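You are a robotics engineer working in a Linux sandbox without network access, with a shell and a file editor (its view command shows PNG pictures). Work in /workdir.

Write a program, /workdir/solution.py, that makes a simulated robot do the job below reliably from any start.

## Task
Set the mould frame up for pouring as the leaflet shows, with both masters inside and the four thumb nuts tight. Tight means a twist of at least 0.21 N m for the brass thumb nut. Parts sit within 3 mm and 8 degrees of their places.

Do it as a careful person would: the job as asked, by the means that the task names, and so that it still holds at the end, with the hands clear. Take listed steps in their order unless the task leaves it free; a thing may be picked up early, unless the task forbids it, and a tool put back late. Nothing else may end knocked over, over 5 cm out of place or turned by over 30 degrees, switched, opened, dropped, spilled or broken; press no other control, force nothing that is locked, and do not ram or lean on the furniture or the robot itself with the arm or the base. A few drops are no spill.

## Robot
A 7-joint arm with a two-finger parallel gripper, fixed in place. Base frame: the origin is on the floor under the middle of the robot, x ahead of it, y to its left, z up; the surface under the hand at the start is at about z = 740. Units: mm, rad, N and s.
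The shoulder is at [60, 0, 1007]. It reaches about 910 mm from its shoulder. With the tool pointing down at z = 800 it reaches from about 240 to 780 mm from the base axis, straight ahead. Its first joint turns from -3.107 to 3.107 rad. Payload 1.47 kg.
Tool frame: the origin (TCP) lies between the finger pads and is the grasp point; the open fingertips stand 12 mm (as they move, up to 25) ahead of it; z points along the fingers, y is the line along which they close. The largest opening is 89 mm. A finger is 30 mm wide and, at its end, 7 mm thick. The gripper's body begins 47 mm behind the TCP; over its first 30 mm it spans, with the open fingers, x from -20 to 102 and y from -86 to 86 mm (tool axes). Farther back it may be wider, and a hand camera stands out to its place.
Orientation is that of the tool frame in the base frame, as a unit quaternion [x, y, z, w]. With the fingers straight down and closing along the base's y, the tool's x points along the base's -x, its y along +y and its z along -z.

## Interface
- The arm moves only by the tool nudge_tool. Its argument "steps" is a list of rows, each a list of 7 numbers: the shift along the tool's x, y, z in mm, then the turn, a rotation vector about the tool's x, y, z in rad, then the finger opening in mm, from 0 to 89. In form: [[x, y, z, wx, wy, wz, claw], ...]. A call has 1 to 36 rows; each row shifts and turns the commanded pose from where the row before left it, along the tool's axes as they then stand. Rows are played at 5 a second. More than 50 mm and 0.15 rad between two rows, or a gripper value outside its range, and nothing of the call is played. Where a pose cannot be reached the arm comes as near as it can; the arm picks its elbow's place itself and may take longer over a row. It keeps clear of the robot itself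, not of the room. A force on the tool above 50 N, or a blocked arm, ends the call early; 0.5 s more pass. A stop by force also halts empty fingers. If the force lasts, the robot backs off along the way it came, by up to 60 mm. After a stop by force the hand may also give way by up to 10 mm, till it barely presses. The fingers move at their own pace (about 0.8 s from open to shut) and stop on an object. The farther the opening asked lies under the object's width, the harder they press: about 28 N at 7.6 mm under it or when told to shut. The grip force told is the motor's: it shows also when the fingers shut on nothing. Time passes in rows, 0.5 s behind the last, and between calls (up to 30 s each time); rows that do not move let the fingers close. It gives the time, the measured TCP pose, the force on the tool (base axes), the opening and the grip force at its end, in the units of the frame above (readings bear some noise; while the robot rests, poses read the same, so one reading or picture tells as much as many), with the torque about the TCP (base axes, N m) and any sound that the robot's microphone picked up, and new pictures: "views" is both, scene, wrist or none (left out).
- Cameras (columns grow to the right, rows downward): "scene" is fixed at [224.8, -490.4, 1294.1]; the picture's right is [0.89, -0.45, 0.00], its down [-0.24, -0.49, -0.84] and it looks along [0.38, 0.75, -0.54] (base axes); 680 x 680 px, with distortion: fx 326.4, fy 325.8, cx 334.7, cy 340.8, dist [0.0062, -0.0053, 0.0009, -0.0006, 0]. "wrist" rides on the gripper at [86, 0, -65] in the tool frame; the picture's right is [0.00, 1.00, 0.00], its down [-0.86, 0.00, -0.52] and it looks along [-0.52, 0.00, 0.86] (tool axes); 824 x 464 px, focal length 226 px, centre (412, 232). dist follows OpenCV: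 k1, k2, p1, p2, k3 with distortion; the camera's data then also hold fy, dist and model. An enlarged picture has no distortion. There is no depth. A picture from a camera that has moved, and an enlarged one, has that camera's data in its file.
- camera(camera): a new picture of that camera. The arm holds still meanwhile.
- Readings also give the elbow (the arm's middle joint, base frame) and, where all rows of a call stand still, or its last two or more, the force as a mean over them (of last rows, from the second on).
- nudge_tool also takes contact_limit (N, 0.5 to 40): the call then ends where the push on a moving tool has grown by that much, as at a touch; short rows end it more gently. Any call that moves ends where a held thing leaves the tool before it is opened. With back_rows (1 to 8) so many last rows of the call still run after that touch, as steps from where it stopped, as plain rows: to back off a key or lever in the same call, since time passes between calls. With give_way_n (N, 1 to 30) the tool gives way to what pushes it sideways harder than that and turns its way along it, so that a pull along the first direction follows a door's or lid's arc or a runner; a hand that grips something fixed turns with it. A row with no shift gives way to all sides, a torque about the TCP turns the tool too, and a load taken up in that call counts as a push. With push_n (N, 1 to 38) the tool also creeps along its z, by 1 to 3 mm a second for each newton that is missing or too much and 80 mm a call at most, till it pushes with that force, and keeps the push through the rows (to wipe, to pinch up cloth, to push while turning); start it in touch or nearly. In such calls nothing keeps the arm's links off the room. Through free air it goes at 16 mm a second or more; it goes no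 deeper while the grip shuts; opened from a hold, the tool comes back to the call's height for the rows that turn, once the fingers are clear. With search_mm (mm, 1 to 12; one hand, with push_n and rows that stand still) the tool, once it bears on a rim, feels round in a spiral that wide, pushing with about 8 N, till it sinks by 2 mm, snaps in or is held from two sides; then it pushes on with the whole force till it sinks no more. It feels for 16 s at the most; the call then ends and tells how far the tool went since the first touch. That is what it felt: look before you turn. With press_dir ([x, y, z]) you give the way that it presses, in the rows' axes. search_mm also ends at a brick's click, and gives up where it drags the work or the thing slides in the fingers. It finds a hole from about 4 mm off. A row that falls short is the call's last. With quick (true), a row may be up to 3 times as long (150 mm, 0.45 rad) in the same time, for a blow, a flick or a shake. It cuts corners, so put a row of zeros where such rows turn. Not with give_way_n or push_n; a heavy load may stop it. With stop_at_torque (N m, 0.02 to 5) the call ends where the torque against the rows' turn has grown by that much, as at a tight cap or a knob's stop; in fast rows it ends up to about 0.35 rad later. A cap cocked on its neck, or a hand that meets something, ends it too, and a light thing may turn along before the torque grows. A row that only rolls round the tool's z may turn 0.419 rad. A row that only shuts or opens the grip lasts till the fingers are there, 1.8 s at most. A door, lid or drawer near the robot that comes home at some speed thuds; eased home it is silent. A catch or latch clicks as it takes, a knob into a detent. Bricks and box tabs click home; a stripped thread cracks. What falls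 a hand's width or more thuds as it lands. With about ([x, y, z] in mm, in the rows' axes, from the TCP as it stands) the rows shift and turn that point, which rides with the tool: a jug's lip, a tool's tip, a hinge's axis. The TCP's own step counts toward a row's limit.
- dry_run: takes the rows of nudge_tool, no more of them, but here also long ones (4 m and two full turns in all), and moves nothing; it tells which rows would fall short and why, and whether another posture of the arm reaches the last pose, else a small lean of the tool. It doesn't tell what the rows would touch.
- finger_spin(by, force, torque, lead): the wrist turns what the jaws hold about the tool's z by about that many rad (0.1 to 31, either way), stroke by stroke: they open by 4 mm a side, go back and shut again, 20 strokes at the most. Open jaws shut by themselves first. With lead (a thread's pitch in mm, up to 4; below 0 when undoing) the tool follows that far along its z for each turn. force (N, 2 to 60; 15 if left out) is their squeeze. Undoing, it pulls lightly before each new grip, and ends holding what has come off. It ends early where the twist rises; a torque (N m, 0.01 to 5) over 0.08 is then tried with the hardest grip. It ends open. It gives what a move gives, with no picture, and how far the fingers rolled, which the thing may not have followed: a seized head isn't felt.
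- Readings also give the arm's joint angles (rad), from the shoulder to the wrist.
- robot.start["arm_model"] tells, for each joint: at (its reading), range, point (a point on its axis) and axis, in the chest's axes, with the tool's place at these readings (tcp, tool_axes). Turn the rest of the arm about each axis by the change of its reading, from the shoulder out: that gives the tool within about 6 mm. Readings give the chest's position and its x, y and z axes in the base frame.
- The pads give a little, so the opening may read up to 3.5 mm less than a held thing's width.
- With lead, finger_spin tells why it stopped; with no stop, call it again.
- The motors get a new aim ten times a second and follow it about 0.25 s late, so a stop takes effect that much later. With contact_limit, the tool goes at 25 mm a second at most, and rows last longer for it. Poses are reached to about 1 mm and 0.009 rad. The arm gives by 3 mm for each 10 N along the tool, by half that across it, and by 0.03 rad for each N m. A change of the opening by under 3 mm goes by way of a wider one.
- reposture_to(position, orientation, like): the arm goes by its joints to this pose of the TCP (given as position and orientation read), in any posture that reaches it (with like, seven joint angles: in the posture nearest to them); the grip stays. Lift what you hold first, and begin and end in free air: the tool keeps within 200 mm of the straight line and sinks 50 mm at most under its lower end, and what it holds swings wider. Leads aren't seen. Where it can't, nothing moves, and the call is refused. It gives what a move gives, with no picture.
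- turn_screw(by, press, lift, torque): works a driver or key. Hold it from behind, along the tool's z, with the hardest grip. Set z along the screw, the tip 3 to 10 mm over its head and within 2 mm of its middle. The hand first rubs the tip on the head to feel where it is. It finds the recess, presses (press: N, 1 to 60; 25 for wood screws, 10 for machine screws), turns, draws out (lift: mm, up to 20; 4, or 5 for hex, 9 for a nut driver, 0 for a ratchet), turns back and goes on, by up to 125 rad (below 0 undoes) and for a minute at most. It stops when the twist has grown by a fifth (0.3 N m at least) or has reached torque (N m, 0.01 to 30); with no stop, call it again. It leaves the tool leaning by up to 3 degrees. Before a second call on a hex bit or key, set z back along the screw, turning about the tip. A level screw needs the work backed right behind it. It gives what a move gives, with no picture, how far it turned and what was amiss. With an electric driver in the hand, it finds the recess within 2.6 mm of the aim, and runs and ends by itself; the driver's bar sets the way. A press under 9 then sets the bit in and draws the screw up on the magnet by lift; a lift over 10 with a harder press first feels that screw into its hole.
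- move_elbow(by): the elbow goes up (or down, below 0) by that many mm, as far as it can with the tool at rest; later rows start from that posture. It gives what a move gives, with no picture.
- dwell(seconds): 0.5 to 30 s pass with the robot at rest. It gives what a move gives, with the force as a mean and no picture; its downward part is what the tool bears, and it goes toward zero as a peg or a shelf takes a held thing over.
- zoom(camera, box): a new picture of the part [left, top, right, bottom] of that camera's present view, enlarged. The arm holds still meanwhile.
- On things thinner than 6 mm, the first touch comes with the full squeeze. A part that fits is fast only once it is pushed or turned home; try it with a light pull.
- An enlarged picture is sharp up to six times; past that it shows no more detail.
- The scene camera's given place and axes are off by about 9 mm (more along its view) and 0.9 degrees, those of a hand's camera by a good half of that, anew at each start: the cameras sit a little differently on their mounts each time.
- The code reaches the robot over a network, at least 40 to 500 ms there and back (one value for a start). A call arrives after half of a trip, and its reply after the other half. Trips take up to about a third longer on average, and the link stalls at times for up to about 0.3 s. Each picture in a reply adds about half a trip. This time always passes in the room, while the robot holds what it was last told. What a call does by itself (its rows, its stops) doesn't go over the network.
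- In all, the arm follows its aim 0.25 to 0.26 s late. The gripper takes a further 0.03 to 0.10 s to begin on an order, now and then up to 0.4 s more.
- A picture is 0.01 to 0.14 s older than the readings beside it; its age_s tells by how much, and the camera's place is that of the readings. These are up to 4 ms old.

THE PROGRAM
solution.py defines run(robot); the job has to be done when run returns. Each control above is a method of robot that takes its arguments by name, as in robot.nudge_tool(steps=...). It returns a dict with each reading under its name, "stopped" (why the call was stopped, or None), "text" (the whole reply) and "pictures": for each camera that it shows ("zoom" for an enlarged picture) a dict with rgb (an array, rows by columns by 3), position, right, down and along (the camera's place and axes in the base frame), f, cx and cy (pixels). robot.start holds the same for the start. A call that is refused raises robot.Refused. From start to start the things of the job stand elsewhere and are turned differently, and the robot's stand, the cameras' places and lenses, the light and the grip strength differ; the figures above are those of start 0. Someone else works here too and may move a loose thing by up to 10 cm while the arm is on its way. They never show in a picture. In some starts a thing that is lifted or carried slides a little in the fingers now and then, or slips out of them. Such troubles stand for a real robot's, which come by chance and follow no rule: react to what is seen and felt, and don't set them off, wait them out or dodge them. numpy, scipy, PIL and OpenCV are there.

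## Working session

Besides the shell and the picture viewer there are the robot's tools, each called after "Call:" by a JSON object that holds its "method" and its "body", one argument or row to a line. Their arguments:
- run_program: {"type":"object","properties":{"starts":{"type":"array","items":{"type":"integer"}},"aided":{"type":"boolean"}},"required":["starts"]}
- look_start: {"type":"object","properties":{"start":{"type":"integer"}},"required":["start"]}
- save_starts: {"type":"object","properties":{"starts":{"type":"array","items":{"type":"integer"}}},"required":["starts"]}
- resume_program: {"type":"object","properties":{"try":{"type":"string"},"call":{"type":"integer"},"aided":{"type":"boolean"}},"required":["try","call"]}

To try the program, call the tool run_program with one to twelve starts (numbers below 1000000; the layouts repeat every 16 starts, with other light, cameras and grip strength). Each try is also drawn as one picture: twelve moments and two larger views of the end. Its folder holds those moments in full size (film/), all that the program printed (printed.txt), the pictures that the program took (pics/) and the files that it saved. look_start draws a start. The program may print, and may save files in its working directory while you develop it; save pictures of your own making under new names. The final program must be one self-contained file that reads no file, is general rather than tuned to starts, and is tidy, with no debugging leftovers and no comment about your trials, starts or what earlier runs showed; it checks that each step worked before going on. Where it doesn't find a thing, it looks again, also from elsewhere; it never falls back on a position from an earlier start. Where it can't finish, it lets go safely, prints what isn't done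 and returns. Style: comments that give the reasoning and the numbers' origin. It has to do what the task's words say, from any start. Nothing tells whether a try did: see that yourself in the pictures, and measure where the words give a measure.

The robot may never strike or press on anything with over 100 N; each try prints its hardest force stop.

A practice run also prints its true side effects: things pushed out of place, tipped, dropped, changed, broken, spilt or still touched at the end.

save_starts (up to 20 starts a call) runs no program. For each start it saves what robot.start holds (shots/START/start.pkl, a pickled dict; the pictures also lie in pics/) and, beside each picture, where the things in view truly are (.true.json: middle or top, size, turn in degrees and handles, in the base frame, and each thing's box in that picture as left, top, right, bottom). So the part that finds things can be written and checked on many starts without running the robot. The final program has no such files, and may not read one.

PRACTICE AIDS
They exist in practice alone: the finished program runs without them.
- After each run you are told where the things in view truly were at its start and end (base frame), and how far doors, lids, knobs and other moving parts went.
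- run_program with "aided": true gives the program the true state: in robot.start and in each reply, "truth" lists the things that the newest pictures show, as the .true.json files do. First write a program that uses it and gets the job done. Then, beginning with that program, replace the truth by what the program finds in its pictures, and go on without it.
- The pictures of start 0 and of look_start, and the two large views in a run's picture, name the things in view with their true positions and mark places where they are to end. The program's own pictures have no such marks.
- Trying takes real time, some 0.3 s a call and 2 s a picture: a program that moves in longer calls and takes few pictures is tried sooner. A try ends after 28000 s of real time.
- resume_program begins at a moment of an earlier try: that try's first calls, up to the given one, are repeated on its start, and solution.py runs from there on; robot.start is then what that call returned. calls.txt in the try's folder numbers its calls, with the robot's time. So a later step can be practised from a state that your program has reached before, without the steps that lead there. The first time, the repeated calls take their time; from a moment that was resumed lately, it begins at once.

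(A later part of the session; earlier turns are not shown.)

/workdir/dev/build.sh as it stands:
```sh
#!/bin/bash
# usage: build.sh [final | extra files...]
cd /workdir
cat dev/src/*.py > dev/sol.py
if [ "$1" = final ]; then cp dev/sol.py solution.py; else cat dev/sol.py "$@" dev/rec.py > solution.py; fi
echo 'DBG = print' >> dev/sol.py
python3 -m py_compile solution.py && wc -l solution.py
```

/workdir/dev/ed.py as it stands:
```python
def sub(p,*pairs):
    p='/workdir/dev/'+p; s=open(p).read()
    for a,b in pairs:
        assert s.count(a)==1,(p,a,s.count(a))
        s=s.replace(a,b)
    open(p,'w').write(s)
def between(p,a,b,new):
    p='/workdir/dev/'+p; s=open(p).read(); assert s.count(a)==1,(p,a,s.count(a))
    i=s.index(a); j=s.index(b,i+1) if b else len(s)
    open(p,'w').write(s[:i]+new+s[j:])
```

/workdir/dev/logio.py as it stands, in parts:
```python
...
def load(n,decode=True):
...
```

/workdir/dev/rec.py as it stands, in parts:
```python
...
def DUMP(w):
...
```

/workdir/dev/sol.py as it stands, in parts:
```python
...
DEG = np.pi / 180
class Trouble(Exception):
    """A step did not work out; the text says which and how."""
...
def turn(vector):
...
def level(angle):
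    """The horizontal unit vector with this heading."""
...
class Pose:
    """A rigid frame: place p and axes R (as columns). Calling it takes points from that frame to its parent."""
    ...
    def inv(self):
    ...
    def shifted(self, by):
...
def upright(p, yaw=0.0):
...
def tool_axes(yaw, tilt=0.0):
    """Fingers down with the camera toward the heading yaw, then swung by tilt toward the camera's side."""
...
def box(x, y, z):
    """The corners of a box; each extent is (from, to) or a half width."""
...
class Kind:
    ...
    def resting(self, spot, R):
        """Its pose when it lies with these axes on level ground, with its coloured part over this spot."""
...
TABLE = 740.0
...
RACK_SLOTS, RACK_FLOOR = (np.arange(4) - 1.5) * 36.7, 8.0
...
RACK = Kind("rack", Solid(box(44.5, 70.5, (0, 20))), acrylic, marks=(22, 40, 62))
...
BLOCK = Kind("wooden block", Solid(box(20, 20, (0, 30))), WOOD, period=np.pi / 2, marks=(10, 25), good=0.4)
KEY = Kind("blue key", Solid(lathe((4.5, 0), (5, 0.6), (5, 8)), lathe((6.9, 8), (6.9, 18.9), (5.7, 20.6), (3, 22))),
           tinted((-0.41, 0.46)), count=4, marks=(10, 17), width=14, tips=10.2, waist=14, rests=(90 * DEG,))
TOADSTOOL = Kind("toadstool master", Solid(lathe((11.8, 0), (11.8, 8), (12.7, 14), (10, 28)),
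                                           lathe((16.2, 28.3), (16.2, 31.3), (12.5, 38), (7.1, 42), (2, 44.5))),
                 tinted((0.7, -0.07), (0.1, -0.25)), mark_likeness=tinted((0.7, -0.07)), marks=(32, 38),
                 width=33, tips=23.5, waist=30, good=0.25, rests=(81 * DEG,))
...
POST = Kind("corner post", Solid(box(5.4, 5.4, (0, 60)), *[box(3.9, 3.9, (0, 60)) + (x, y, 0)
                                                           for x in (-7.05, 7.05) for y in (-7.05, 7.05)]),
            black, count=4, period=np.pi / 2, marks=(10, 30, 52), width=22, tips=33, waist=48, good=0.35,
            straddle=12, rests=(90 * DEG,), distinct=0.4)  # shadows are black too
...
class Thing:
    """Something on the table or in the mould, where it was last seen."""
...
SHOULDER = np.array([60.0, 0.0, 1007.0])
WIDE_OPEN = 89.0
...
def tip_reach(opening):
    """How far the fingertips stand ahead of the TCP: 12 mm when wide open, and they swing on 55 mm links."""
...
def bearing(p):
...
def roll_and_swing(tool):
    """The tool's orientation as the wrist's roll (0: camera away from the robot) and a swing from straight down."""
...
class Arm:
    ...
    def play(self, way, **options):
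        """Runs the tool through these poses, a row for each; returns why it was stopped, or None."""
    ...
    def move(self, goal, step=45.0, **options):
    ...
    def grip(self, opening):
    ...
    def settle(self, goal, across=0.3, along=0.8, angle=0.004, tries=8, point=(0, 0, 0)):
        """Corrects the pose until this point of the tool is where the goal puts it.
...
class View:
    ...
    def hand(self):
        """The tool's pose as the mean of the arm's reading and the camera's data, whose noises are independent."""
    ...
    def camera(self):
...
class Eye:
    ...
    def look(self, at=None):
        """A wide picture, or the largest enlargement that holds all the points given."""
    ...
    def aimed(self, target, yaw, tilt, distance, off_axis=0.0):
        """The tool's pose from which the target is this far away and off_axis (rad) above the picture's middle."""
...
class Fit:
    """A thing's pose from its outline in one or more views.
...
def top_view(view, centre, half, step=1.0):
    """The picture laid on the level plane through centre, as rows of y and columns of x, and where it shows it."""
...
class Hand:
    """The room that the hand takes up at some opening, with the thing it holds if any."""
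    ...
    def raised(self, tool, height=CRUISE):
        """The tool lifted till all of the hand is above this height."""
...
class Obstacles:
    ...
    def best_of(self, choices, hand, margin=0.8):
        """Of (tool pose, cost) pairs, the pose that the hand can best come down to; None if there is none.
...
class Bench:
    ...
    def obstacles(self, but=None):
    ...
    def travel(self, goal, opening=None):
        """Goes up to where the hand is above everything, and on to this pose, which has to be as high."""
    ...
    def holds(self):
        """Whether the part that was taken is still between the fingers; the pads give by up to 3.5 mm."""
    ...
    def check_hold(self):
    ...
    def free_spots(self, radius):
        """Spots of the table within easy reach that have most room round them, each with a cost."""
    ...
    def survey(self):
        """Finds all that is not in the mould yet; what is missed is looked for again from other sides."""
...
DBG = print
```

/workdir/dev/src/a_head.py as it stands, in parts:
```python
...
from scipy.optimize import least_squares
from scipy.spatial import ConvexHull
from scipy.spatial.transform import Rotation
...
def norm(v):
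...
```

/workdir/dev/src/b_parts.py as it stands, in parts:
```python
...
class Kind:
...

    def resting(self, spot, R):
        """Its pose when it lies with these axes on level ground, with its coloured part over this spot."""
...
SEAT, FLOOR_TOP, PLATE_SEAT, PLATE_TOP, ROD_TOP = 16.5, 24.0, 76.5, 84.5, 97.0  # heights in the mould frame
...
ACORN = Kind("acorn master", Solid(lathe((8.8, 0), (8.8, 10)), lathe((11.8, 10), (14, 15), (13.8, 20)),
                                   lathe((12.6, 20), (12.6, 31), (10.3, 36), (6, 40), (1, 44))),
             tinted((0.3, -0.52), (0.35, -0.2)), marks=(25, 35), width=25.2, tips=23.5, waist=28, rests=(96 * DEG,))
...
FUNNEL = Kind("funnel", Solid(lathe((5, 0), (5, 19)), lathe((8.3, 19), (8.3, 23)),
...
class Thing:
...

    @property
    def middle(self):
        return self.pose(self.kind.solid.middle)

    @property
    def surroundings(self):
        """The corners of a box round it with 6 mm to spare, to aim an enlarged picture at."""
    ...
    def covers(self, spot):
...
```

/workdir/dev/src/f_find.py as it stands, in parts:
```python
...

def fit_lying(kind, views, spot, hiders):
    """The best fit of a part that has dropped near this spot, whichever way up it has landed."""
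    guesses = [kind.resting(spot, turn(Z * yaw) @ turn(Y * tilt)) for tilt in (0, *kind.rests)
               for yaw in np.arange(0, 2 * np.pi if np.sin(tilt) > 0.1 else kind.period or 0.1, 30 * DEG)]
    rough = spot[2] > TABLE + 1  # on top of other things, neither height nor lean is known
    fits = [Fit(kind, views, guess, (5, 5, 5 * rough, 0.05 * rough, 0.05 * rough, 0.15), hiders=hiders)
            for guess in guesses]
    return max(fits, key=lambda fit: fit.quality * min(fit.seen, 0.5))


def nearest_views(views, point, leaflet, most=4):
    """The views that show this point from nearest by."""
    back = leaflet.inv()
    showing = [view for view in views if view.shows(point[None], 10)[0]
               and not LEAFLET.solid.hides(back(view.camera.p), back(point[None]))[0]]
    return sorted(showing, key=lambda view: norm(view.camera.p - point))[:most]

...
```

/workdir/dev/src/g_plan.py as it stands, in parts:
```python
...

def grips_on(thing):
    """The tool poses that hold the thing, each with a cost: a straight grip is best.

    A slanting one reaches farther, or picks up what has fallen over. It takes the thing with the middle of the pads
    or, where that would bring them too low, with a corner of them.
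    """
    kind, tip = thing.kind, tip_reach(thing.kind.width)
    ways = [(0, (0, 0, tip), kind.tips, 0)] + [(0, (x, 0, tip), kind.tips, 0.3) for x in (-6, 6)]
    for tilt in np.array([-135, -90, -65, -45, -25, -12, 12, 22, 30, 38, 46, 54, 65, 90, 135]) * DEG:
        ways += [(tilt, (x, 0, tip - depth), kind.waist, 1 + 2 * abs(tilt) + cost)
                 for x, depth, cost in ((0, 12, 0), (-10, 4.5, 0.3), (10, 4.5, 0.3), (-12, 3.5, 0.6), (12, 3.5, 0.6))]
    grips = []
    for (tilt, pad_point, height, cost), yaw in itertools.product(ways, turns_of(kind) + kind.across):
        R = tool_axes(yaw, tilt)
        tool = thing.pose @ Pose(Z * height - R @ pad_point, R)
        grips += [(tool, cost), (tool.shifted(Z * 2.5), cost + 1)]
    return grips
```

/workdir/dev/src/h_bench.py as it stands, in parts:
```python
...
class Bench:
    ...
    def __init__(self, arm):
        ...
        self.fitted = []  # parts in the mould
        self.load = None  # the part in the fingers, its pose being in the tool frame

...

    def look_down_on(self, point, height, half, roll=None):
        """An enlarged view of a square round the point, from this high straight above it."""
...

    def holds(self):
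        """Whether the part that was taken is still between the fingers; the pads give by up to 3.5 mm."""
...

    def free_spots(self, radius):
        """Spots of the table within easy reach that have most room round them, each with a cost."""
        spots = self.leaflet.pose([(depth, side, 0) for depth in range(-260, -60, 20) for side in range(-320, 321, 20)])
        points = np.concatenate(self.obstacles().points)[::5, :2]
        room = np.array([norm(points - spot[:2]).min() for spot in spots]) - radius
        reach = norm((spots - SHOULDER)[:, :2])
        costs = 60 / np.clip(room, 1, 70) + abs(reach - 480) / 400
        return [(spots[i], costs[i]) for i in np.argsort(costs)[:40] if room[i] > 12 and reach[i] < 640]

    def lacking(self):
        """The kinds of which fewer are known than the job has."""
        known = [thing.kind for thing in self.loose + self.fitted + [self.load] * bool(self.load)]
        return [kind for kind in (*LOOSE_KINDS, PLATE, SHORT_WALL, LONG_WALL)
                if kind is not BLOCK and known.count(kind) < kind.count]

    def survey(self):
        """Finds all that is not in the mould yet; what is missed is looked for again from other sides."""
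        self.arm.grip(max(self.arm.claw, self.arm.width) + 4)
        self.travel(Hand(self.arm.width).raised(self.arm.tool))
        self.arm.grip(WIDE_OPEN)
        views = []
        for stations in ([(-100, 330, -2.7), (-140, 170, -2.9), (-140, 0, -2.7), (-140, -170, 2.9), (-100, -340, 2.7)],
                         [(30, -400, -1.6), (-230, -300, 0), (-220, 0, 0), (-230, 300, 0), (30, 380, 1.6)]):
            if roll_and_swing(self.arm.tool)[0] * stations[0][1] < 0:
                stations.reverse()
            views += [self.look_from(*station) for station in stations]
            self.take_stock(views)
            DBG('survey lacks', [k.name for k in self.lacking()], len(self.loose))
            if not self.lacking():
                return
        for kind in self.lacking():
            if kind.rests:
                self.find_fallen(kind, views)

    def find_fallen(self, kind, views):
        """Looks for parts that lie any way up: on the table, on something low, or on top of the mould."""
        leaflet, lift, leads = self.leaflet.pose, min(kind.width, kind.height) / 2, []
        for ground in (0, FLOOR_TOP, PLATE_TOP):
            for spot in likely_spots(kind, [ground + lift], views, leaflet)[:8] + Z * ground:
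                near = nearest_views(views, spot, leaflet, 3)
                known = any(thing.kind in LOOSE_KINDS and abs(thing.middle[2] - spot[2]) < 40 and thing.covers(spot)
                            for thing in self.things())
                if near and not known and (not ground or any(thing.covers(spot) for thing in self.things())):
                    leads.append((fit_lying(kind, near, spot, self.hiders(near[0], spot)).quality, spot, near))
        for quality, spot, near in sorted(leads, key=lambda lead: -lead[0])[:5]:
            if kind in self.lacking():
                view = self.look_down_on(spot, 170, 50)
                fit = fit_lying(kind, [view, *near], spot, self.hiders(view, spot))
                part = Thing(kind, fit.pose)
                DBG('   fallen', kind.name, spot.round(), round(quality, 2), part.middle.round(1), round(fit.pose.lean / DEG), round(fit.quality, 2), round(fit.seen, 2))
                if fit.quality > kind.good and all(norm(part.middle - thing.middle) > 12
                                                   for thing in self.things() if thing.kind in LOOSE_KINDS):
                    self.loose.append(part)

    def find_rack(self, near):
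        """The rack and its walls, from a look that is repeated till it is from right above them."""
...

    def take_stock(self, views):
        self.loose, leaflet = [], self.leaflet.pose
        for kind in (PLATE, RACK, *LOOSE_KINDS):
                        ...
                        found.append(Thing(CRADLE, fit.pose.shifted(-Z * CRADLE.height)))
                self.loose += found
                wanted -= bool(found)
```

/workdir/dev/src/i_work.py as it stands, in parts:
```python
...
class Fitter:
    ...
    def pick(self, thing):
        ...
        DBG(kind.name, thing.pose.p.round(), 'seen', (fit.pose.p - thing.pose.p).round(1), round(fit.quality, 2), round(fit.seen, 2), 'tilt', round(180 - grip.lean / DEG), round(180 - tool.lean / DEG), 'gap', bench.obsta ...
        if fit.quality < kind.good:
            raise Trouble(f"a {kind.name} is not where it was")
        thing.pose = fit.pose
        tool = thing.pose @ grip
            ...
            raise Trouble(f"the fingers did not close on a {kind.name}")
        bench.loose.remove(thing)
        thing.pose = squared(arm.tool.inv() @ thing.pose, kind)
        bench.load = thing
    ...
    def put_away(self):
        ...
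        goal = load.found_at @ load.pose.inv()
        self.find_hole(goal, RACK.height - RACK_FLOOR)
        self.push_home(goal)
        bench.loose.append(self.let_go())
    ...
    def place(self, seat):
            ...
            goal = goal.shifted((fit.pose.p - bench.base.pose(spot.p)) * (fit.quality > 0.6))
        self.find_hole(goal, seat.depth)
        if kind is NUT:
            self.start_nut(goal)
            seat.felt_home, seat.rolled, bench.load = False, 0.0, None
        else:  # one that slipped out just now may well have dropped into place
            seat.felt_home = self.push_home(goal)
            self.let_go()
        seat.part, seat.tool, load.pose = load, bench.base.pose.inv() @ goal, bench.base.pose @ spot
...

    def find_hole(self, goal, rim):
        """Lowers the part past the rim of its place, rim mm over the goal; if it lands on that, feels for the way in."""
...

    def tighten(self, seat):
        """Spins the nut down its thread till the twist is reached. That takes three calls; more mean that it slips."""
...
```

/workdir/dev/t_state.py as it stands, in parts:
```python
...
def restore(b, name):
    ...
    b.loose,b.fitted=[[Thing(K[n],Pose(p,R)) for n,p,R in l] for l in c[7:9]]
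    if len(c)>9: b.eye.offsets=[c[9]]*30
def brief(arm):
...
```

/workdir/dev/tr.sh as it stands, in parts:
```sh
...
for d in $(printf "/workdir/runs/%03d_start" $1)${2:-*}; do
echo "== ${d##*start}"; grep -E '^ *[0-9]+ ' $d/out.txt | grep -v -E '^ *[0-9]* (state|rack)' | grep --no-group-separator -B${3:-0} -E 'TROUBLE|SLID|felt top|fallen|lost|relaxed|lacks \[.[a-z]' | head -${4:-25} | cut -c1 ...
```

View /tmp/m.png

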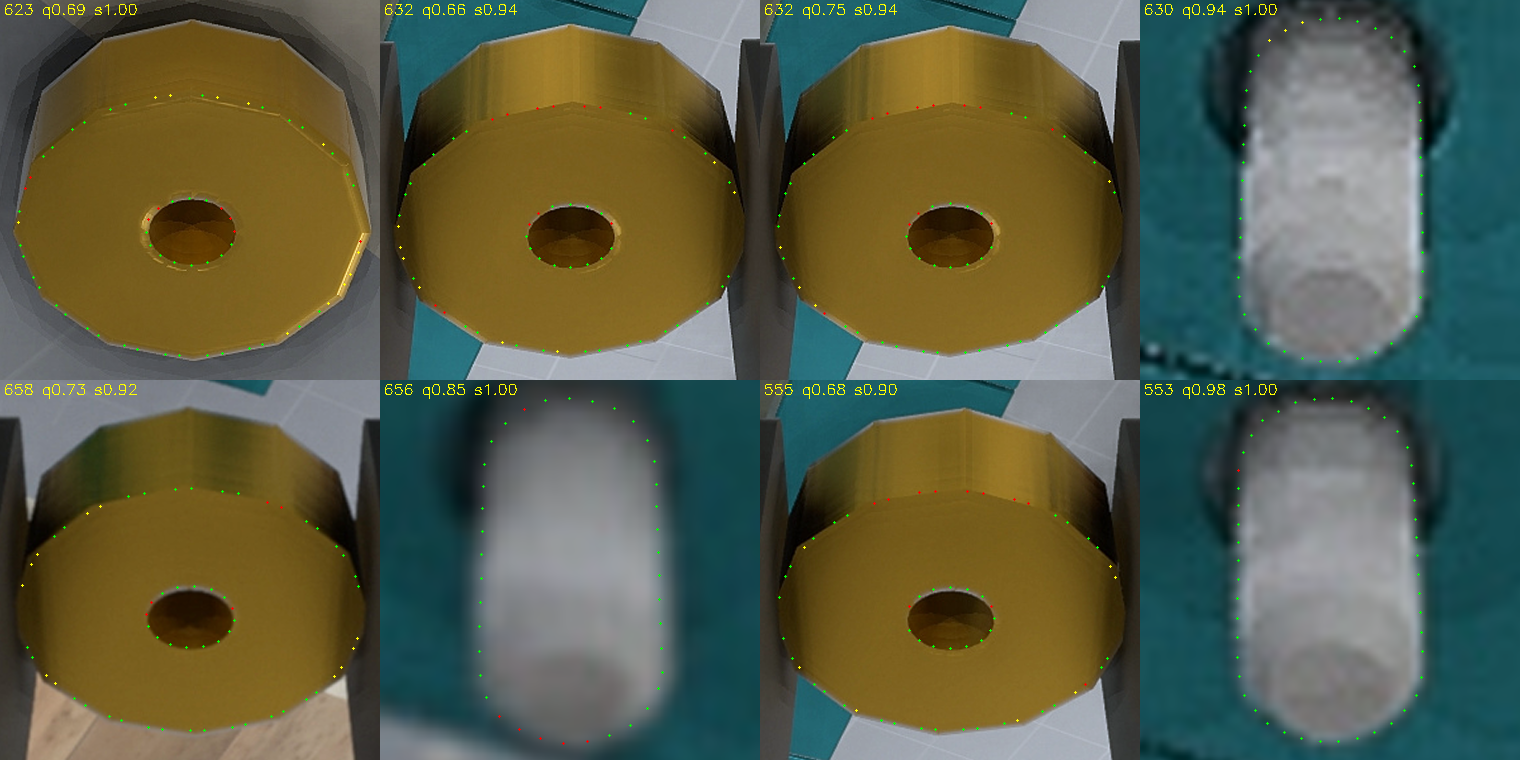

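```bash
cd /workdir/dev && python3 - <<'E'
from ed import *
between('src/i_work.py','    def find_hole(','    def tighten(','''    def ease(self):
        """Pushes lightly and gives way sideways, so that a chamfer can lead the part in."""
        tool = self.arm.tool
        self.arm.play([tool] * 8, push_n=4, give_way_n=1, press_dir=(-tool.R[2]).tolist())

    def touch_down(self, goal, rim):
        """Lowers the part till it lands on the rim of its place, rim mm over the goal, or has just passed that."""
        arm = self.arm
        arm.move(goal.shifted(Z * (rim + 15)), 20)
        if self.bench.holds() and not arm.move(goal.shifted(Z * (rim + 3)), 3, contact_limit=4):
            arm.settle(goal.shifted(Z * (rim + 3)), 0.5, 1, 0.007, 3, point=self.bench.load.pose.p)
            arm.move(arm.tool.shifted(-7 * Z), 1.2, contact_limit=3)
        DBG('   first', self.short_of(goal).round(1))

    def find_hole(self, goal, rim):
        """Feels round on the rim till the part sinks in; 30 steps reach 1.8 mm out, twice what the aim is ever off."""
        for k in range(30):
            if self.short_of(goal)[2] < rim - 1.7 or not self.bench.holds():
                DBG('   touch', k, self.short_of(goal).round(1))
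                return
            self.sidestep(goal, k)
        DBG('   touch', self.short_of(goal).round(1))
        raise Trouble(f"a {self.bench.load.kind.name} finds no way into its place")

    def push_home(self, goal):
        """Pushes the part down, working it loose where it catches; tells if it got all the way.

        One that has slid in the fingers is home sooner, so a no still has to be checked.
        """
        arm = self.arm
        for k in range(9):
            if not self.bench.holds():
                break
            if k > 1 and k % 2:
                self.sidestep(goal, k - 3)
            elif k > 1:
                self.ease()
            height = self.short_of(goal)[2]
            arm.move(arm.tool.shifted(-Z * (height - 0.2)), 4 if height > 12 else 1.5, contact_limit=8)
            DBG('   down', self.short_of(goal).round(1), arm.force.round(), bool(arm.reply['stopped']))
            if self.short_of(goal)[2] < 1 + 0.1 * k:
                return self.bench.holds()
        return False

    def start_nut(self, goal):
        """Works the nut over the rod's chamfered tip; from there it slides down to the start of the thread."""
        for k in range(0, 40, 3):
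            self.bench.check_hold()
            self.ease()
            DBG('   eased', self.short_of(goal).round(1), self.arm.force.round(1))
            if self.short_of(goal)[2] < THREAD + 3.5:  # on the chamfer it stands 4.4 mm and more above the thread
                self.ease()
                DBG('   eased', self.short_of(goal).round(1), self.arm.force.round(1), round((np.pi - self.arm.tool.lean) * 1e3))
                self.bench.check_hold()
                if self.short_of(goal)[2] < THREAD - 2.5:  # it has gone down beside the rod
                    break
                return
            self.sidestep(goal, k)
        raise Trouble("a thumb nut has not gone on its rod")

''')
sub('src/i_work.py',("        self.find_hole(goal, seat.depth)\n","        self.touch_down(goal, seat.depth)\n"),
("            seat.felt_home = self.push_home(goal)\n","            self.find_hole(goal, seat.depth)\n            seat.felt_home = self.push_home(goal)\n"),
("        self.find_hole(goal, RACK.height - RACK_FLOOR)\n","        self.touch_down(goal, RACK.height - RACK_FLOOR)\n        self.find_hole(goal, RACK.height - RACK_FLOOR)\n"))
E
cd ..; grep -m1 state runs/021_start12/out.txt; cat > dev/t_tip.py <<'E'
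def tip_over(w, kind, tilt, used, height=6, spot=None, turn_by=0.0):
    b=w.bench; arm=w.arm
    w.fetch(kind); load=b.load; hand=Hand(arm.width+20,load)
    spots=[(spot,0)] if spot is not None else [(s,c) for s,c in b.free_spots(45)]
    ch=[(kind.resting(s+Z*height,tool_axes(bearing(s)+turn_by+y,tilt*DEG)@load.pose.R)@load.pose.inv(),c+abs(y)*.2) for s,c in spots for y in (0,.5,-.5,1,-1)]
    ch=[(hand.raised(t,TABLE+3),c) for t,c in ch]
    tool=b.obstacles().best_of(ch,hand) if spot is None else hand.raised(ch[0][0])
    b.travel(hand.raised(tool)); arm.move(tool,20); arm.grip(kind.width+20); b.load=None
    print('dropped',kind.name,tool(load.middle).round())
    b.loose.append(Thing(BLOCK,upright(np.r_[tool(load.middle)[:2],TABLE])))
def tell(w,names):
    for t in w.arm.robot.camera(camera='wrist').get('truth') or []:
        if t['tilt']>3: print('TRUE',t['name'],t['centre'],t['tilt'])
E
cat > dev/t_tmp.py <<'E'
def run(robot):
    w=carry_on(robot,'021_start12/cal.pkl'); b=w.bench
    b.survey()
    for kind,tilt,tb in ((KEY,50,0.5),(POST,50,-0.8),(TOADSTOOL,50,1.5)):
        for _ in range(2):
            try: tip_over(w,kind,tilt,[],turn_by=tb); break
            except Trouble as e: print(e); b.survey()
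    b.survey(); tell(w,0); DUMP(w)
    for t in [t for t in b.loose if t.pose.lean>0.3]:
        try: w.pick(t); w.fetch(t.kind); w.put_away()
        except Trouble as e: DBG('TROUBLE',e); w.recover(True)
E
dev/build.sh dev/t_state.py dev/t_tip.py dev/t_tmp.py
```

```text
  63 state 0 t 75.7
1776 solution.py
```

Call:
{"method": "resume_program", "body": {
  "try": "021_start12",
  "call": 63,
  "aided": true
}}

```text
start 12: the program ran to its end; ended at 152 s after 48 calls; force stops 0; side effects: frame post is still touched; picture: runs/023_start12/film.png
truly, at the start (base frame, mm): mould frame base middle [396.0, 378.0, 788.0], turned -136.0 degrees; toadstool master middle [311.0, 269.0, 762.0], turned 160.0 degrees; acorn master middle [359.0, 230.0, 762.0], turned -46.0 degrees; blue register key middle [506.0, 46.0, 751.0], turned 152.0 degrees; blue register key middle [470.0, 106.0, 751.0], turned -36.0 degrees; blue register key middle [634.0, 133.0, 751.0], turned 30.0 degrees; blue register key middle [428.0, 133.0, 751.0], turned -57.0 degrees; slotted corner post middle [246.0, 346.0, 770.0], turned 47.0 degrees; slotted corner post middle [236.0, 280.0, 770.0], turned -124.0 degrees; slotted corner post middle [137.0, 425.0, 770.0], turned -101.0 degrees; slotted corner post middle [397.0, 188.0, 770.0], turned 9.0 degrees; short acrylic wall middle [483.0, 189.0, 778.0], turned -33.0 degrees; short acrylic wall middle [503.0, 220.0, 778.0], turned -33.0 degrees; long acrylic wall middle [523.0, 251.0, 778.0], turned -33.0 degrees; long acrylic wall middle [544.0, 282.0, 778.0], turned -33.0 degrees; teal top plate middle [242.0, 532.0, 758.0], turned -69.0 degrees
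truly, at the end (base frame, mm): mould frame base middle [396.0, 378.0, 788.0], turned -136.0 degrees; toadstool master middle [311.0, 269.0, 762.0], turned 160.0 degrees; acorn master middle [359.0, 230.0, 762.0], turned -46.0 degrees; blue register key middle [506.0, 46.0, 751.0], turned 152.0 degrees; blue register key middle [470.0, 106.0, 751.0], turned -36.0 degrees; blue register key middle [634.0, 133.0, 751.0], turned 30.0 degrees; blue register key middle [65.0, 477.0, 747.0], turned -35.0 degrees; slotted corner post middle [246.0, 346.0, 770.0], turned 47.0 degrees; slotted corner post middle [236.0, 280.0, 790.0], turned -123.0 degrees; slotted corner post middle [137.0, 425.0, 770.0], turned -101.0 degrees; slotted corner post middle [397.0, 188.0, 770.0], turned 9.0 degrees; short acrylic wall middle [483.0, 189.0, 778.0], turned -33.0 degrees; short acrylic wall middle [503.0, 220.0, 778.0], turned -33.0 degrees; long acrylic wall middle [523.0, 251.0, 778.0], turned -33.0 degrees; long acrylic wall middle [544.0, 282.0, 778.0], turned -33.0 degrees; teal top plate middle [242.0, 532.0, 758.0], turned -69.0 degrees
ool.shifted(Z * max(0, height - tool(self.corners)[:, 2].min()))
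           ^^^^^^^^^^^^
AttributeError: 'NoneType' object has no attribute 'shifted'

0 troubles
```

```bash
cd /workdir && grep -v -E 'rack|state' runs/023_start12/out.txt | cut -c1-150 | tail -60
```

```text
  27 survey lacks [] 23
  31 blue key [428. 132. 740.] seen [ 0.3 -0.5  0. ] 1.0 1.0 tilt 0 0 gap 16.6
  34    width 13.6 [-0.   0.2 -0.5] [-0.1  0.5 -0.3] 23.7
dropped blue key [ 69. 482. 757.]
  44 corner post [236. 280. 740.] seen [0.1 0.3 0. ] 0.98 1.0 tilt 0 0 gap 16.2
  47    width 22.3 [ 0.1 -0.4  0.1] [-0.1 -0.6  0.3] 24.2
Traceback (most recent call last):
  File "solution.py", line 1774, in run
    try: _R.append(_Rec(robot)); _run(_R[0])
                                 ~~~~^^^^^^^
  File "solution.py", line 1726, in run
    try: tip_over(w,kind,tilt,[],turn_by=tb); break
         ~~~~~~~~^^^^^^^^^^^^^^^^^^^^^^^^^^^
  File "solution.py", line 1715, in tip_over
    b.travel(hand.raised(tool)); arm.move(tool,20); arm.grip(kind.width+20); b.load=None
             ~~~~~~~~~~~^^^^^^
  File "solution.py", line 961, in raised
    return tool.shifted(Z * max(0, height - tool(self.corners)[:, 2].min()))
           ^^^^^^^^^^^^
AttributeError: 'NoneType' object has no attribute 'shifted'
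```

```bash
cd /workdir/dev && python3 - <<'E'
from ed import *
between('src/h_bench.py','    def free_spots(','    def lacking(','''    def free_spots(self, radius):
        """Spots within easy reach that have most room round them, each with a cost.

        They lie among the places where things have stood, so they are sure to be on the table.
        """
        stood = self.leaflet.pose.inv()(self.stood)
        low, high = stood.min(0) + 10, stood.max(0)
        spots = self.leaflet.pose([(depth, side, 0) for depth in np.arange(low[0], -20, 15)
                                   for side in np.arange(low[1], high[1], 15)])
        room = cKDTree(np.concatenate(self.obstacles().points)[:, :2]).query(spots[:, :2])[0] - radius
        reach = norm((spots - SHOULDER)[:, :2])
        costs = 60 / np.clip(room, 1, 70) + abs(reach - 480) / 400
        return [(spots[i], costs[i]) for i in np.argsort(costs)[:150] if room[i] > 12 and reach[i] < 660]

''')
sub('src/h_bench.py',("        self.load = None  #","        self.stood = []  # where on the table things have been found standing\n        self.load = None  #"),
("                self.loose += found\n","                self.loose += found\n                self.stood += [thing.pose.p for thing in found]\n"))
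sub('src/a_head.py',("import ConvexHull","import ConvexHull, cKDTree"))
sub('t_state.py',("    if len(c)>9:","    b.stood=[t.pose.p for t in b.loose]+[b.leaflet.pose((-250,s,0)) for s in (-300,300)]\n    if len(c)>9:"))
sub('t_tip.py',("(0,.5,-.5,1,-1)","(0,.5,-.5,1,-1,1.5,-1.5)"),("free_spots(45)","free_spots(30)"))
E
cd ..; dev/build.sh dev/t_state.py dev/t_tip.py dev/t_tmp.py
```

```text
1784 solution.py
```

Call:
{"method": "resume_program", "body": {
  "try": "021_start12",
  "call": 63,
  "aided": true
}}

```text
start 12: the program ran to its end; ended at 601 s after 308 calls; force stops 0; side effects: none; picture: runs/024_start12/film.png
truly, at the start (base frame, mm): mould frame base middle [396.0, 378.0, 788.0], turned -136.0 degrees; toadstool master middle [311.0, 269.0, 762.0], turned 160.0 degrees; acorn master middle [359.0, 230.0, 762.0], turned -46.0 degrees; blue register key middle [506.0, 46.0, 751.0], turned 152.0 degrees; blue register key middle [470.0, 106.0, 751.0], turned -36.0 degrees; blue register key middle [634.0, 133.0, 751.0], turned 30.0 degrees; blue register key middle [428.0, 133.0, 751.0], turned -57.0 degrees; slotted corner post middle [246.0, 346.0, 770.0], turned 47.0 degrees; slotted corner post middle [236.0, 280.0, 770.0], turned -124.0 degrees; slotted corner post middle [137.0, 425.0, 770.0], turned -101.0 degrees; slotted corner post middle [397.0, 188.0, 770.0], turned 9.0 degrees; short acrylic wall middle [483.0, 189.0, 778.0], turned -33.0 degrees; short acrylic wall middle [503.0, 220.0, 778.0], turned -33.0 degrees; long acrylic wall middle [523.0, 251.0, 778.0], turned -33.0 degrees; long acrylic wall middle [544.0, 282.0, 778.0], turned -33.0 degrees; teal top plate middle [242.0, 532.0, 758.0],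 turned -69.0 degrees
truly, at the end (base frame, mm): mould frame base middle [396.0, 378.0, 788.0], turned -136.0 degrees; toadstool master middle [573.0, -4.0, 762.0], turned 166.0 degrees; acorn master middle [359.0, 230.0, 762.0], turned -46.0 degrees; blue register key middle [506.0, 46.0, 751.0], turned 152.0 degrees; blue register key middle [470.0, 106.0, 751.0], turned -36.0 degrees; blue register key middle [634.0, 133.0, 751.0], turned 30.0 degrees; slotted corner post middle [246.0, 346.0, 770.0], turned 47.0 degrees; slotted corner post middle [538.0, -13.0, 751.0], turned -138.0 degrees; slotted corner post middle [137.0, 425.0, 770.0], turned -101.0 degrees; slotted corner post middle [397.0, 188.0, 770.0], turned 9.0 degrees; short acrylic wall middle [483.0, 189.0, 778.0], turned -33.0 degrees; short acrylic wall middle [503.0, 220.0, 778.0], turned -33.0 degrees; long acrylic wall middle [523.0, 251.0, 778.0], turned -33.0 degrees; long acrylic wall middle [544.0, 282.0, 778.0], turned -33.0 degrees; teal top plate middle [242.0, 532.0, 758.0], turned -69.0 degrees; orange pouring cone middle [362.0, 688.0, 765.0], turned 160.0 degrees
2 troubles
```

```bash
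cd /workdir && grep -v -E 'rack|state' runs/024_start12/out.txt | cut -c1-150 | tail -60
```

```text
  27 survey lacks [] 23
  31 blue key [429. 132. 740.] seen [-0.  -0.3  0. ] 1.0 1.0 tilt 0 0 gap 16.5
  35    width 13.2 [-0.  -0.2 -0.1] [-0.6 -0.3  0.2] 23.7
dropped blue key [659. 213. 757.]
  45 corner post [236. 280. 740.] seen [-0.1  0.4  0. ] 0.94 1.0 tilt 0 0 gap 16.2
  48    width 22.0 [0.  0.  0.5] [0.3 0.2 0.4] 23.6
dropped corner post [543. -12. 774.]
  59 toadstool master [311. 268. 740.] seen [0. 0. 0.] 0.0 1.0 tilt 0 0 gap 20.5
a toadstool master is not where it was
  86 survey lacks ['blue key'] 22
 108 survey lacks ['corner post'] 22
 111    fallen corner post [528.   5. 740.] 0.45 [527.5  -0.6 770. ] 0 0.36 0.91
 115 toadstool master [277. 327. 740.] seen [ 0.1 -0.   0. ] 0.59 1.0 tilt 0 0 gap 5.4
 119    width 32.6 [-0.2 -0.   0. ] [ 0.2 -0.4  0.2] 19.4
dropped toadstool master [270. 260. 772.]
 151 survey lacks ['blue key'] 22
 172 survey lacks ['toadstool master', 'corner post'] 21
 175    fallen toadstool master [290. 247. 740.] 0.81 [278.3 255.  755.1] 81 0.74 1.0
 178    fallen corner post [528.   5. 740.] 0.44 [527.3  -0.5 770. ] 0 0.34 0.87
 181    fallen corner post [551. -35. 740.] 0.41 [555.3 -30.3 751. ] 90 0.29 1.0
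 185    fallen corner post [222. 501. 740.] 0.32 [223.1 496.3 751. ] 90 0.37 0.41
TRUE toadstool master [278.0, 255.0, 755.0] 81
TRUE blue register key [653.0, 201.0, 747.0] 92
TRUE slotted corner post [539.0, -13.0, 751.0] 90
 190 toadstool master [263. 270. 752.] seen [-0.1  0.   0. ] 0.49 1.0 tilt 45 37 gap 23.2
 193    width 32.4 [ 0.  -0.3 -0.1] [0.3 0.5 0.3] 22.1
 198    hold [-0.15 -0.1   0.  ] [ 2.83 -0.05 -0.3 ] -12.0 0.47 0.32 
 200    set down 81 [582.3 -10.8 771.1] [ 5.   0.4 18.9] True
 206 toadstool master [582. -11. 752.] seen [4.4 2.8 0. ] 0.1 1.0 tilt 45 37 gap 25.0
 206 TROUBLE a toadstool master is not where it was
 234 survey lacks ['blue key'] 22
 255 survey lacks [] 23
 255 TROUBLE the hand can't get at a corner post
 281 survey lacks ['blue key'] 22
 302 survey lacks ['corner post'] 22
 305    fallen corner post [526.   7. 740.] 0.45 [526.1  -0.1 770. ] 0 0.32 0.88
 308    fallen corner post [281. 514. 740.] 0.44 [277.2 518.3 751. ] 90 0.41 0.44
```

```bash
cd /workdir/dev && python3 - <<'E'
from ed import *
between('src/f_find.py','def fit_lying(','def nearest_views(','''def fit_lying(kind, views, spot, hiders):
    """The best fit of a part that has dropped near this spot, whichever way up it has landed."""
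    image, shown = top_view(views[0], spot + Z * kind.girth / 2, 60)
    _, _, boxes, middles = cv2.connectedComponentsWithStats(((kind.mark_likeness(image) > 0.5) & shown).astype(np.uint8))
    if len(middles) > 1:  # the spot may be at one end of the part's patch of colour
        shifts = middles[1:] - 60
        spot = spot + np.r_[shifts[(boxes[1:, cv2.CC_STAT_AREA] / (norm(shifts) ** 2 + 15 ** 2)).argmax()], 0]
    guesses = [kind.resting(spot, turn(Z * yaw) @ turn(Y * tilt)) for tilt in (0, *kind.rests)
               for yaw in np.arange(0, 2 * np.pi if np.sin(tilt) > 0.1 else kind.period or 0.1, 30 * DEG)]
    rough = spot[2] > TABLE + 1  # on top of other things, neither height nor lean is known
    fits = [Fit(kind, views, guess, (4, 4, 5 * rough, 0.05 * rough, 0.05 * rough, 0.15), hiders=hiders)
            for guess in guesses]
    return max(fits, key=lambda fit: fit.quality * min(fit.seen, 0.5))


''')
sub('src/b_parts.py',('''    def resting(self''','''    @property
    def girth(self):
        """About how high it is when it has fallen over."""
        return min(self.width, self.height)

    def resting(self'''))
between('src/h_bench.py','    def look_down_on(','    def holds(','''    def look_down_on(self, point, height, half):
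        """An enlarged view of a square round the point, from this high and as straight above it as the arm can get."""
        hand, roll, out = Hand(self.arm.width, self.load), roll_and_swing(self.arm.tool)[0], bearing(point)
        choices = [(self.eye.aimed(point - level(out) * back, out + yaw, 0.25, height, 0.293),
                    0.05 * abs(yaw - roll) + back / 50)
                   for yaw in np.arange(-2.5, 2.6, 0.25) for back in (0, 40, 80, 120)]
        goal = self.obstacles().best_of(choices, hand)
        if goal is None:
            raise Trouble("the camera can't be brought over a spot")
        self.travel(hand.raised(goal))
        return self.eye.look(point + box(half, half, 0))

''')
between('src/h_bench.py','    def survey(','    def find_rack(','''    def survey(self):
        """Finds all that is not in the mould yet; what is missed is looked for again from other sides."""
        self.arm.grip(max(self.arm.claw, self.arm.width) + 4)
        self.travel(Hand(self.arm.width).raised(self.arm.tool))
        self.arm.grip(WIDE_OPEN)
        views, before = [], self.loose
        for stations in ([(-100, 330, -2.7), (-140, 170, -2.9), (-140, 0, -2.7), (-140, -170, 2.9), (-100, -340, 2.7)],
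                         [(30, -400, -1.6), (-230, -300, 0), (-220, 0, 0), (-230, 300, 0), (30, 380, 1.6)]):
            if roll_and_swing(self.arm.tool)[0] * stations[0][1] < 0:
                stations.reverse()
            views += [self.look_from(*station) for station in stations]
            self.take_stock(views, before)
            DBG('survey lacks', [k.name for k in self.lacking()], len(self.loose))
            if not self.lacking():
                return
        for kind in self.lacking():
            if kind.rests:
                self.find_fallen(kind, views)

    def examine(self, kind, spot, near):
        """Looks closely at a spot where a part may lie any way up; returns a list of the part, or an empty one."""
        view = self.look_down_on(spot, 170, 50)
        fit = fit_lying(kind, [view, *near[:3]], spot, self.hiders(view, spot))
        part = Thing(kind, fit.pose)
        DBG('   examined', kind.name, spot.round(), part.middle.round(1), round(fit.pose.lean / DEG), round(fit.quality, 2), round(fit.seen, 2))
        known = any(norm(part.middle - thing.middle) < 12 for thing in self.things() if thing.kind in LOOSE_KINDS)
        # With so many poses to choose from, a shadow reaches the usual quality too.
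        return [part] if fit.quality > kind.good + 0.15 and not known else []

    def find_fallen(self, kind, views):
        """Looks for dropped parts: on the table, on something low, or on top of the mould."""
        leaflet, leads = self.leaflet.pose, []
        for ground in (0, FLOOR_TOP, PLATE_TOP):
            for spot in likely_spots(kind, [ground + kind.girth / 2], views, leaflet)[:8] + Z * ground:
                near, under = nearest_views(views, spot, leaflet, 3), [t for t in self.things() if t.covers(spot)]
                known = any(thing.kind in LOOSE_KINDS and abs(thing.middle[2] - spot[2]) < 40 for thing in under)
                if near and not known and (under or not ground):
                    leads.append((fit_lying(kind, near, spot, self.hiders(near[0], spot)).quality, spot, near))
        for _, spot, near in sorted(leads, key=lambda lead: -lead[0])[:5]:
            if kind in self.lacking():
                with contextlib.suppress(Trouble):  # a false lead may lie where the camera can't go
                    self.loose += self.examine(kind, spot, near)

''')
sub('src/h_bench.py',('''    def take_stock(self, views):
''','''    def take_stock(self, views, before):
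        """Finds the things that stand on the table. A part in a new place may have fallen over, so it is examined."""
'''),
('''                self.loose += found
                self.stood''','''                    if found and kind.rests and before and all(norm(fit.pose.p - old.pose.p) > 8 for old in before):
                        with contextlib.suppress(Trouble):
                            found = self.examine(kind, spot, near)
                self.loose += found
                self.stood'''))
sub('src/i_work.py',('''        if fit.quality < kind.good:
            raise Trouble(f"a {kind.name} is not where it was")
''','''        bench.loose.remove(thing)  # from here on it is either in the hand or has to be looked for anew
        if fit.quality < kind.good:
            raise Trouble(f"a {kind.name} is not where it was")
'''),("        bench.loose.remove(thing)\n        thing.pose = squared","        thing.pose = squared"))
between('src/g_plan.py','def grips_on(',None,'''def grips_on(thing):
    """The tool poses that hold the thing, each with a cost: a straight grip is best.

    A slanting one reaches farther, or picks up what has fallen over. It takes the thing with the middle of the pads
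    or, where that would bring them too low, with a corner of them. Near the table the hand can slant by about 60
    degrees with its camera on top, but only by 40 with the camera below.
    """
    kind, tip, corners = thing.kind, tip_reach(thing.kind.width), Hand(thing.kind.width).corners
    ways = [(0, (0, 0, tip), kind.tips, 0)] + [(0, (x, 0, tip), kind.tips, 0.3) for x in (-6, 6)]
    for tilt in np.array([-126, -90, -65, -45, -36, -25, -12, 12, 22, 30, 38, 46, 54, 62, 75, 90, 144]) * DEG:
        ways += [(tilt, (x, 0, tip - depth), kind.waist, 1 + 2 * abs(tilt) + cost)
                 for x, depth, cost in ((0, 12, 0), (-10, 4.5, 0.3), (10, 4.5, 0.3), (-12, 3.5, 0.6), (12, 3.5, 0.6))]
    grips = []
    for tilt, pad_point, height, cost in ways:
        grip = Pose(Z * height - tool_axes(0, tilt) @ pad_point, tool_axes(0, tilt))
        cost += 4 * bool(tilt and grip(corners)[:, 2].min() < 1.5)  # from this grip it can't be stood up at once
        for yaw in turns_of(kind) + kind.across:
            tool = thing.pose @ upright((0, 0, 0), yaw) @ grip
            if tool.R[2, 2] < -0.3:
                grips += [(tool, cost), (tool.shifted(Z * 2.5), cost + 1)]
    return grips


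''')
E
cd ..; cat > dev/t_tmp.py <<'E'
def run(robot):
    w=carry_on(robot,'021_start12/cal.pkl'); b=w.bench
    for group in (((KEY,50,0.5),(POST,50,-0.8)),((ACORN,55,1.0),(FUNNEL,45,0),(TOADSTOOL,50,-1))):
        for kind,tilt,tb in group:
            for _ in range(2):
                try: tip_over(w,kind,tilt,[],turn_by=tb); break
                except Trouble as e: print(e); b.survey()
        b.survey(); tell(w,0); DUMP(w)
        for _ in range(5):
            for t in [t for t in b.loose if t.pose.lean>0.3][:1]:
                try: w.pick(t); w.fetch(t.kind); w.put_away()
                except Trouble as e: DBG('TROUBLE',e); w.recover(True); tell(w,0)
E
dev/build.sh dev/t_state.py dev/t_tip.py dev/t_tmp.py; sed -i 's/|fallen|/|examined|/' dev/tr.sh
```

```text
1807 solution.py
```

Call:
{"method": "resume_program", "body": {
  "try": "021_start12",
  "call": 63,
  "aided": true
}}

```text
start 12: the program ran to its end; ended at 713 s after 398 calls; force stops 0; side effects: none; picture: runs/025_start12/film.png
truly, at the start (base frame, mm): mould frame base middle [396.0, 378.0, 788.0], turned -136.0 degrees; toadstool master middle [311.0, 269.0, 762.0], turned 160.0 degrees; acorn master middle [359.0, 230.0, 762.0], turned -46.0 degrees; blue register key middle [506.0, 46.0, 751.0], turned 152.0 degrees; blue register key middle [470.0, 106.0, 751.0], turned -36.0 degrees; blue register key middle [634.0, 133.0, 751.0], turned 30.0 degrees; blue register key middle [428.0, 133.0, 751.0], turned -57.0 degrees; slotted corner post middle [246.0, 346.0, 770.0], turned 47.0 degrees; slotted corner post middle [236.0, 280.0, 770.0], turned -124.0 degrees; slotted corner post middle [137.0, 425.0, 770.0], turned -101.0 degrees; slotted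 corner post middle [397.0, 188.0, 770.0], turned 9.0 degrees; short acrylic wall middle [483.0, 189.0, 778.0], turned -33.0 degrees; short acrylic wall middle [503.0, 220.0, 778.0], turned -33.0 degrees; long acrylic wall middle [523.0, 251.0, 778.0], turned -33.0 degrees; long acrylic wall middle [544.0, 282.0, 778.0], turned -33.0 degrees; teal top plate middle [242.0, 532.0, 758.0], turned -69.0 degrees
truly, at the end (base frame, mm): 
0 troubles
```

```bash
cd /workdir && grep -v -E 'rack|state|width' runs/025_start12/out.txt | cut -c1-130 | tail -70
```

```text
   6 blue key [429. 132. 740.] seen [ 0.  -0.2  0. ] 0.98 1.0 tilt 0 0 gap 16.7
dropped blue key [659. 214. 757.]
  19 corner post [236. 280. 740.] seen [0. 0. 0.] 0.96 1.0 tilt 0 0 gap 16.2
dropped corner post [543. -11. 774.]
  58    examined corner post [526.  16. 740.] [537.9  -4.6 751. ] 90 0.67 0.94
  58 survey lacks ['blue key'] 22
  79 survey lacks ['corner post'] 22
  82    examined corner post [551. -27. 740.] [537.7  -5.3 751. ] 90 0.68 0.96
TRUE blue register key [657.0, 210.0, 747.0] 92
TRUE slotted corner post [538.0, -5.0, 751.0] 90
  87 corner post [519.  18. 751.] seen [ 0.3 -0.1  0. ] 0.4 1.0 tilt 36 54 gap 25.0
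  96    hold [ 0.05 -0.15 -0.76] [ 0.13 -0.13 -0.87] 8.0 0.98 0.97 
 101    set down 0 [551.5 -19.3 739.9] [ 0.4  0.4 -0.1] True
 108 corner post [552. -19. 740.] seen [ 0.4 -1.   0. ] 0.96 1.0 tilt 0 0 gap 25.0
 117    hold [ 0.44 -0.23  0.06] [ 0.43 -0.23  0.16] -4.0 0.95 0.97 
 123    set down 0 [552.1 -19.9 740. ] [ 0.9 -0.1 -0. ] True
 129 acorn master [359. 230. 740.] seen [0. 0. 0.] 0.0 1.0 tilt 0 0 gap 17.4
a acorn master is not where it was
 158    examined acorn master [441. 279. 740.] [441.4 278.  762. ] 0 0.93 0.97
 158 survey lacks ['blue key'] 22
 183    examined acorn master [441. 279. 740.] [441.4 278.1 762. ] 0 0.95 1.0
 183 survey lacks [] 23
 187 acorn master [441. 278. 740.] seen [-0.3  0.4  0. ] 0.89 1.0 tilt 0 0 gap 9.8
dropped acorn master [574. 156. 771.]
 200 funnel [361. 687. 740.] seen [1.4 1.6 0. ] 0.83 1.0 tilt 25 25 gap 3.1
dropped funnel [179. 372. 773.]
 215 toadstool master [311. 269. 740.] seen [-0.2  0.   0. ] 0.67 1.0 tilt 0 0 gap 25.0
dropped toadstool master [306. 232. 774.]
 253 survey lacks ['blue key', 'toadstool master', 'funnel', 'acorn master'] 19
 274 survey lacks ['toadstool master', 'funnel', 'acorn master'] 20
 277    examined toadstool master [279. 240. 740.] [293.9 236.6 755.1] 81 0.79 1.0
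 280    examined funnel [169. 397. 740.] [180.7 398.3 753.6] 69 0.9 1.0
 283    examined acorn master [564. 122. 740.] [564.  127.5 753.5] 96 0.89 1.0
 289 toadstool master [315. 231. 752.] seen [-0.4  0.2  0. ] 0.66 1.0 tilt 25 56 gap 15.4
 299    hold [-0.35 -0.06 -0.16] [-0.05 -0.03 -0.27] -9.0 0.62 0.6 
 302    set down 0 [284.9 245.1 740.5] [-0.5 -0.1  0.5] True
 308 toadstool master [285. 245. 740.] seen [-0.4 -0.   0. ] 0.65 1.0 tilt 0 0 gap 24.4
 317    hold [ 0.21 -0.1   0.05] [ 0.21 -0.12  0.24] -9.0 0.37 0.4 
 319    set down 0 [294.9 233.5 740.4] [-1.2 -1.   0.4] True
 325 funnel [204. 403. 745.] seen [-0.5 -0.   0. ] 0.65 1.0 tilt 54 30 gap 6.3
 334    hold [ 1.33  0.05 -0.31] [ 1.38  0.03 -0.81] -4.0 0.93 0.93 
 338    set down 0 [169.  361.6 741.2] [0.3 0.2 1.2] True
 345 acorn master [569. 149. 756.] seen [-0.1  0.3  0. ] 0.7 1.0 tilt 62 35 gap 1.3
 354    hold [-0.87  0.05 -0.01] [-1.38  0.04 -1.77] -13.0 0.67 0.68 
 358    set down 96 [126.1 459.5 755. ] [ 0.1  0.4 -0.7] True
 365 acorn master [126. 459. 756.] seen [0.6 0.9 0. ] 0.7 1.0 tilt 54 42 gap 13.6
 374    hold [-0.01 -0.09  0.06] [ 0.24 -0.09 -0.2 ] -16.0 0.85 0.85 
 378    set down 0 [125.9 489.6 741.9] [-0.3  0.8  1.8] True
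 384 acorn master [126. 490. 740.] seen [-0.7 -0.3  0. ] 0.9 1.0 tilt 0 0 gap 25.0
 393    hold [ 0.02 -0.03  0.08] [-0.42  0.01  0.62] 4.0 0.83 0.93 
 397    set down 0 [126.1 489.5 740.2] [0.  0.6 0.2] True
```

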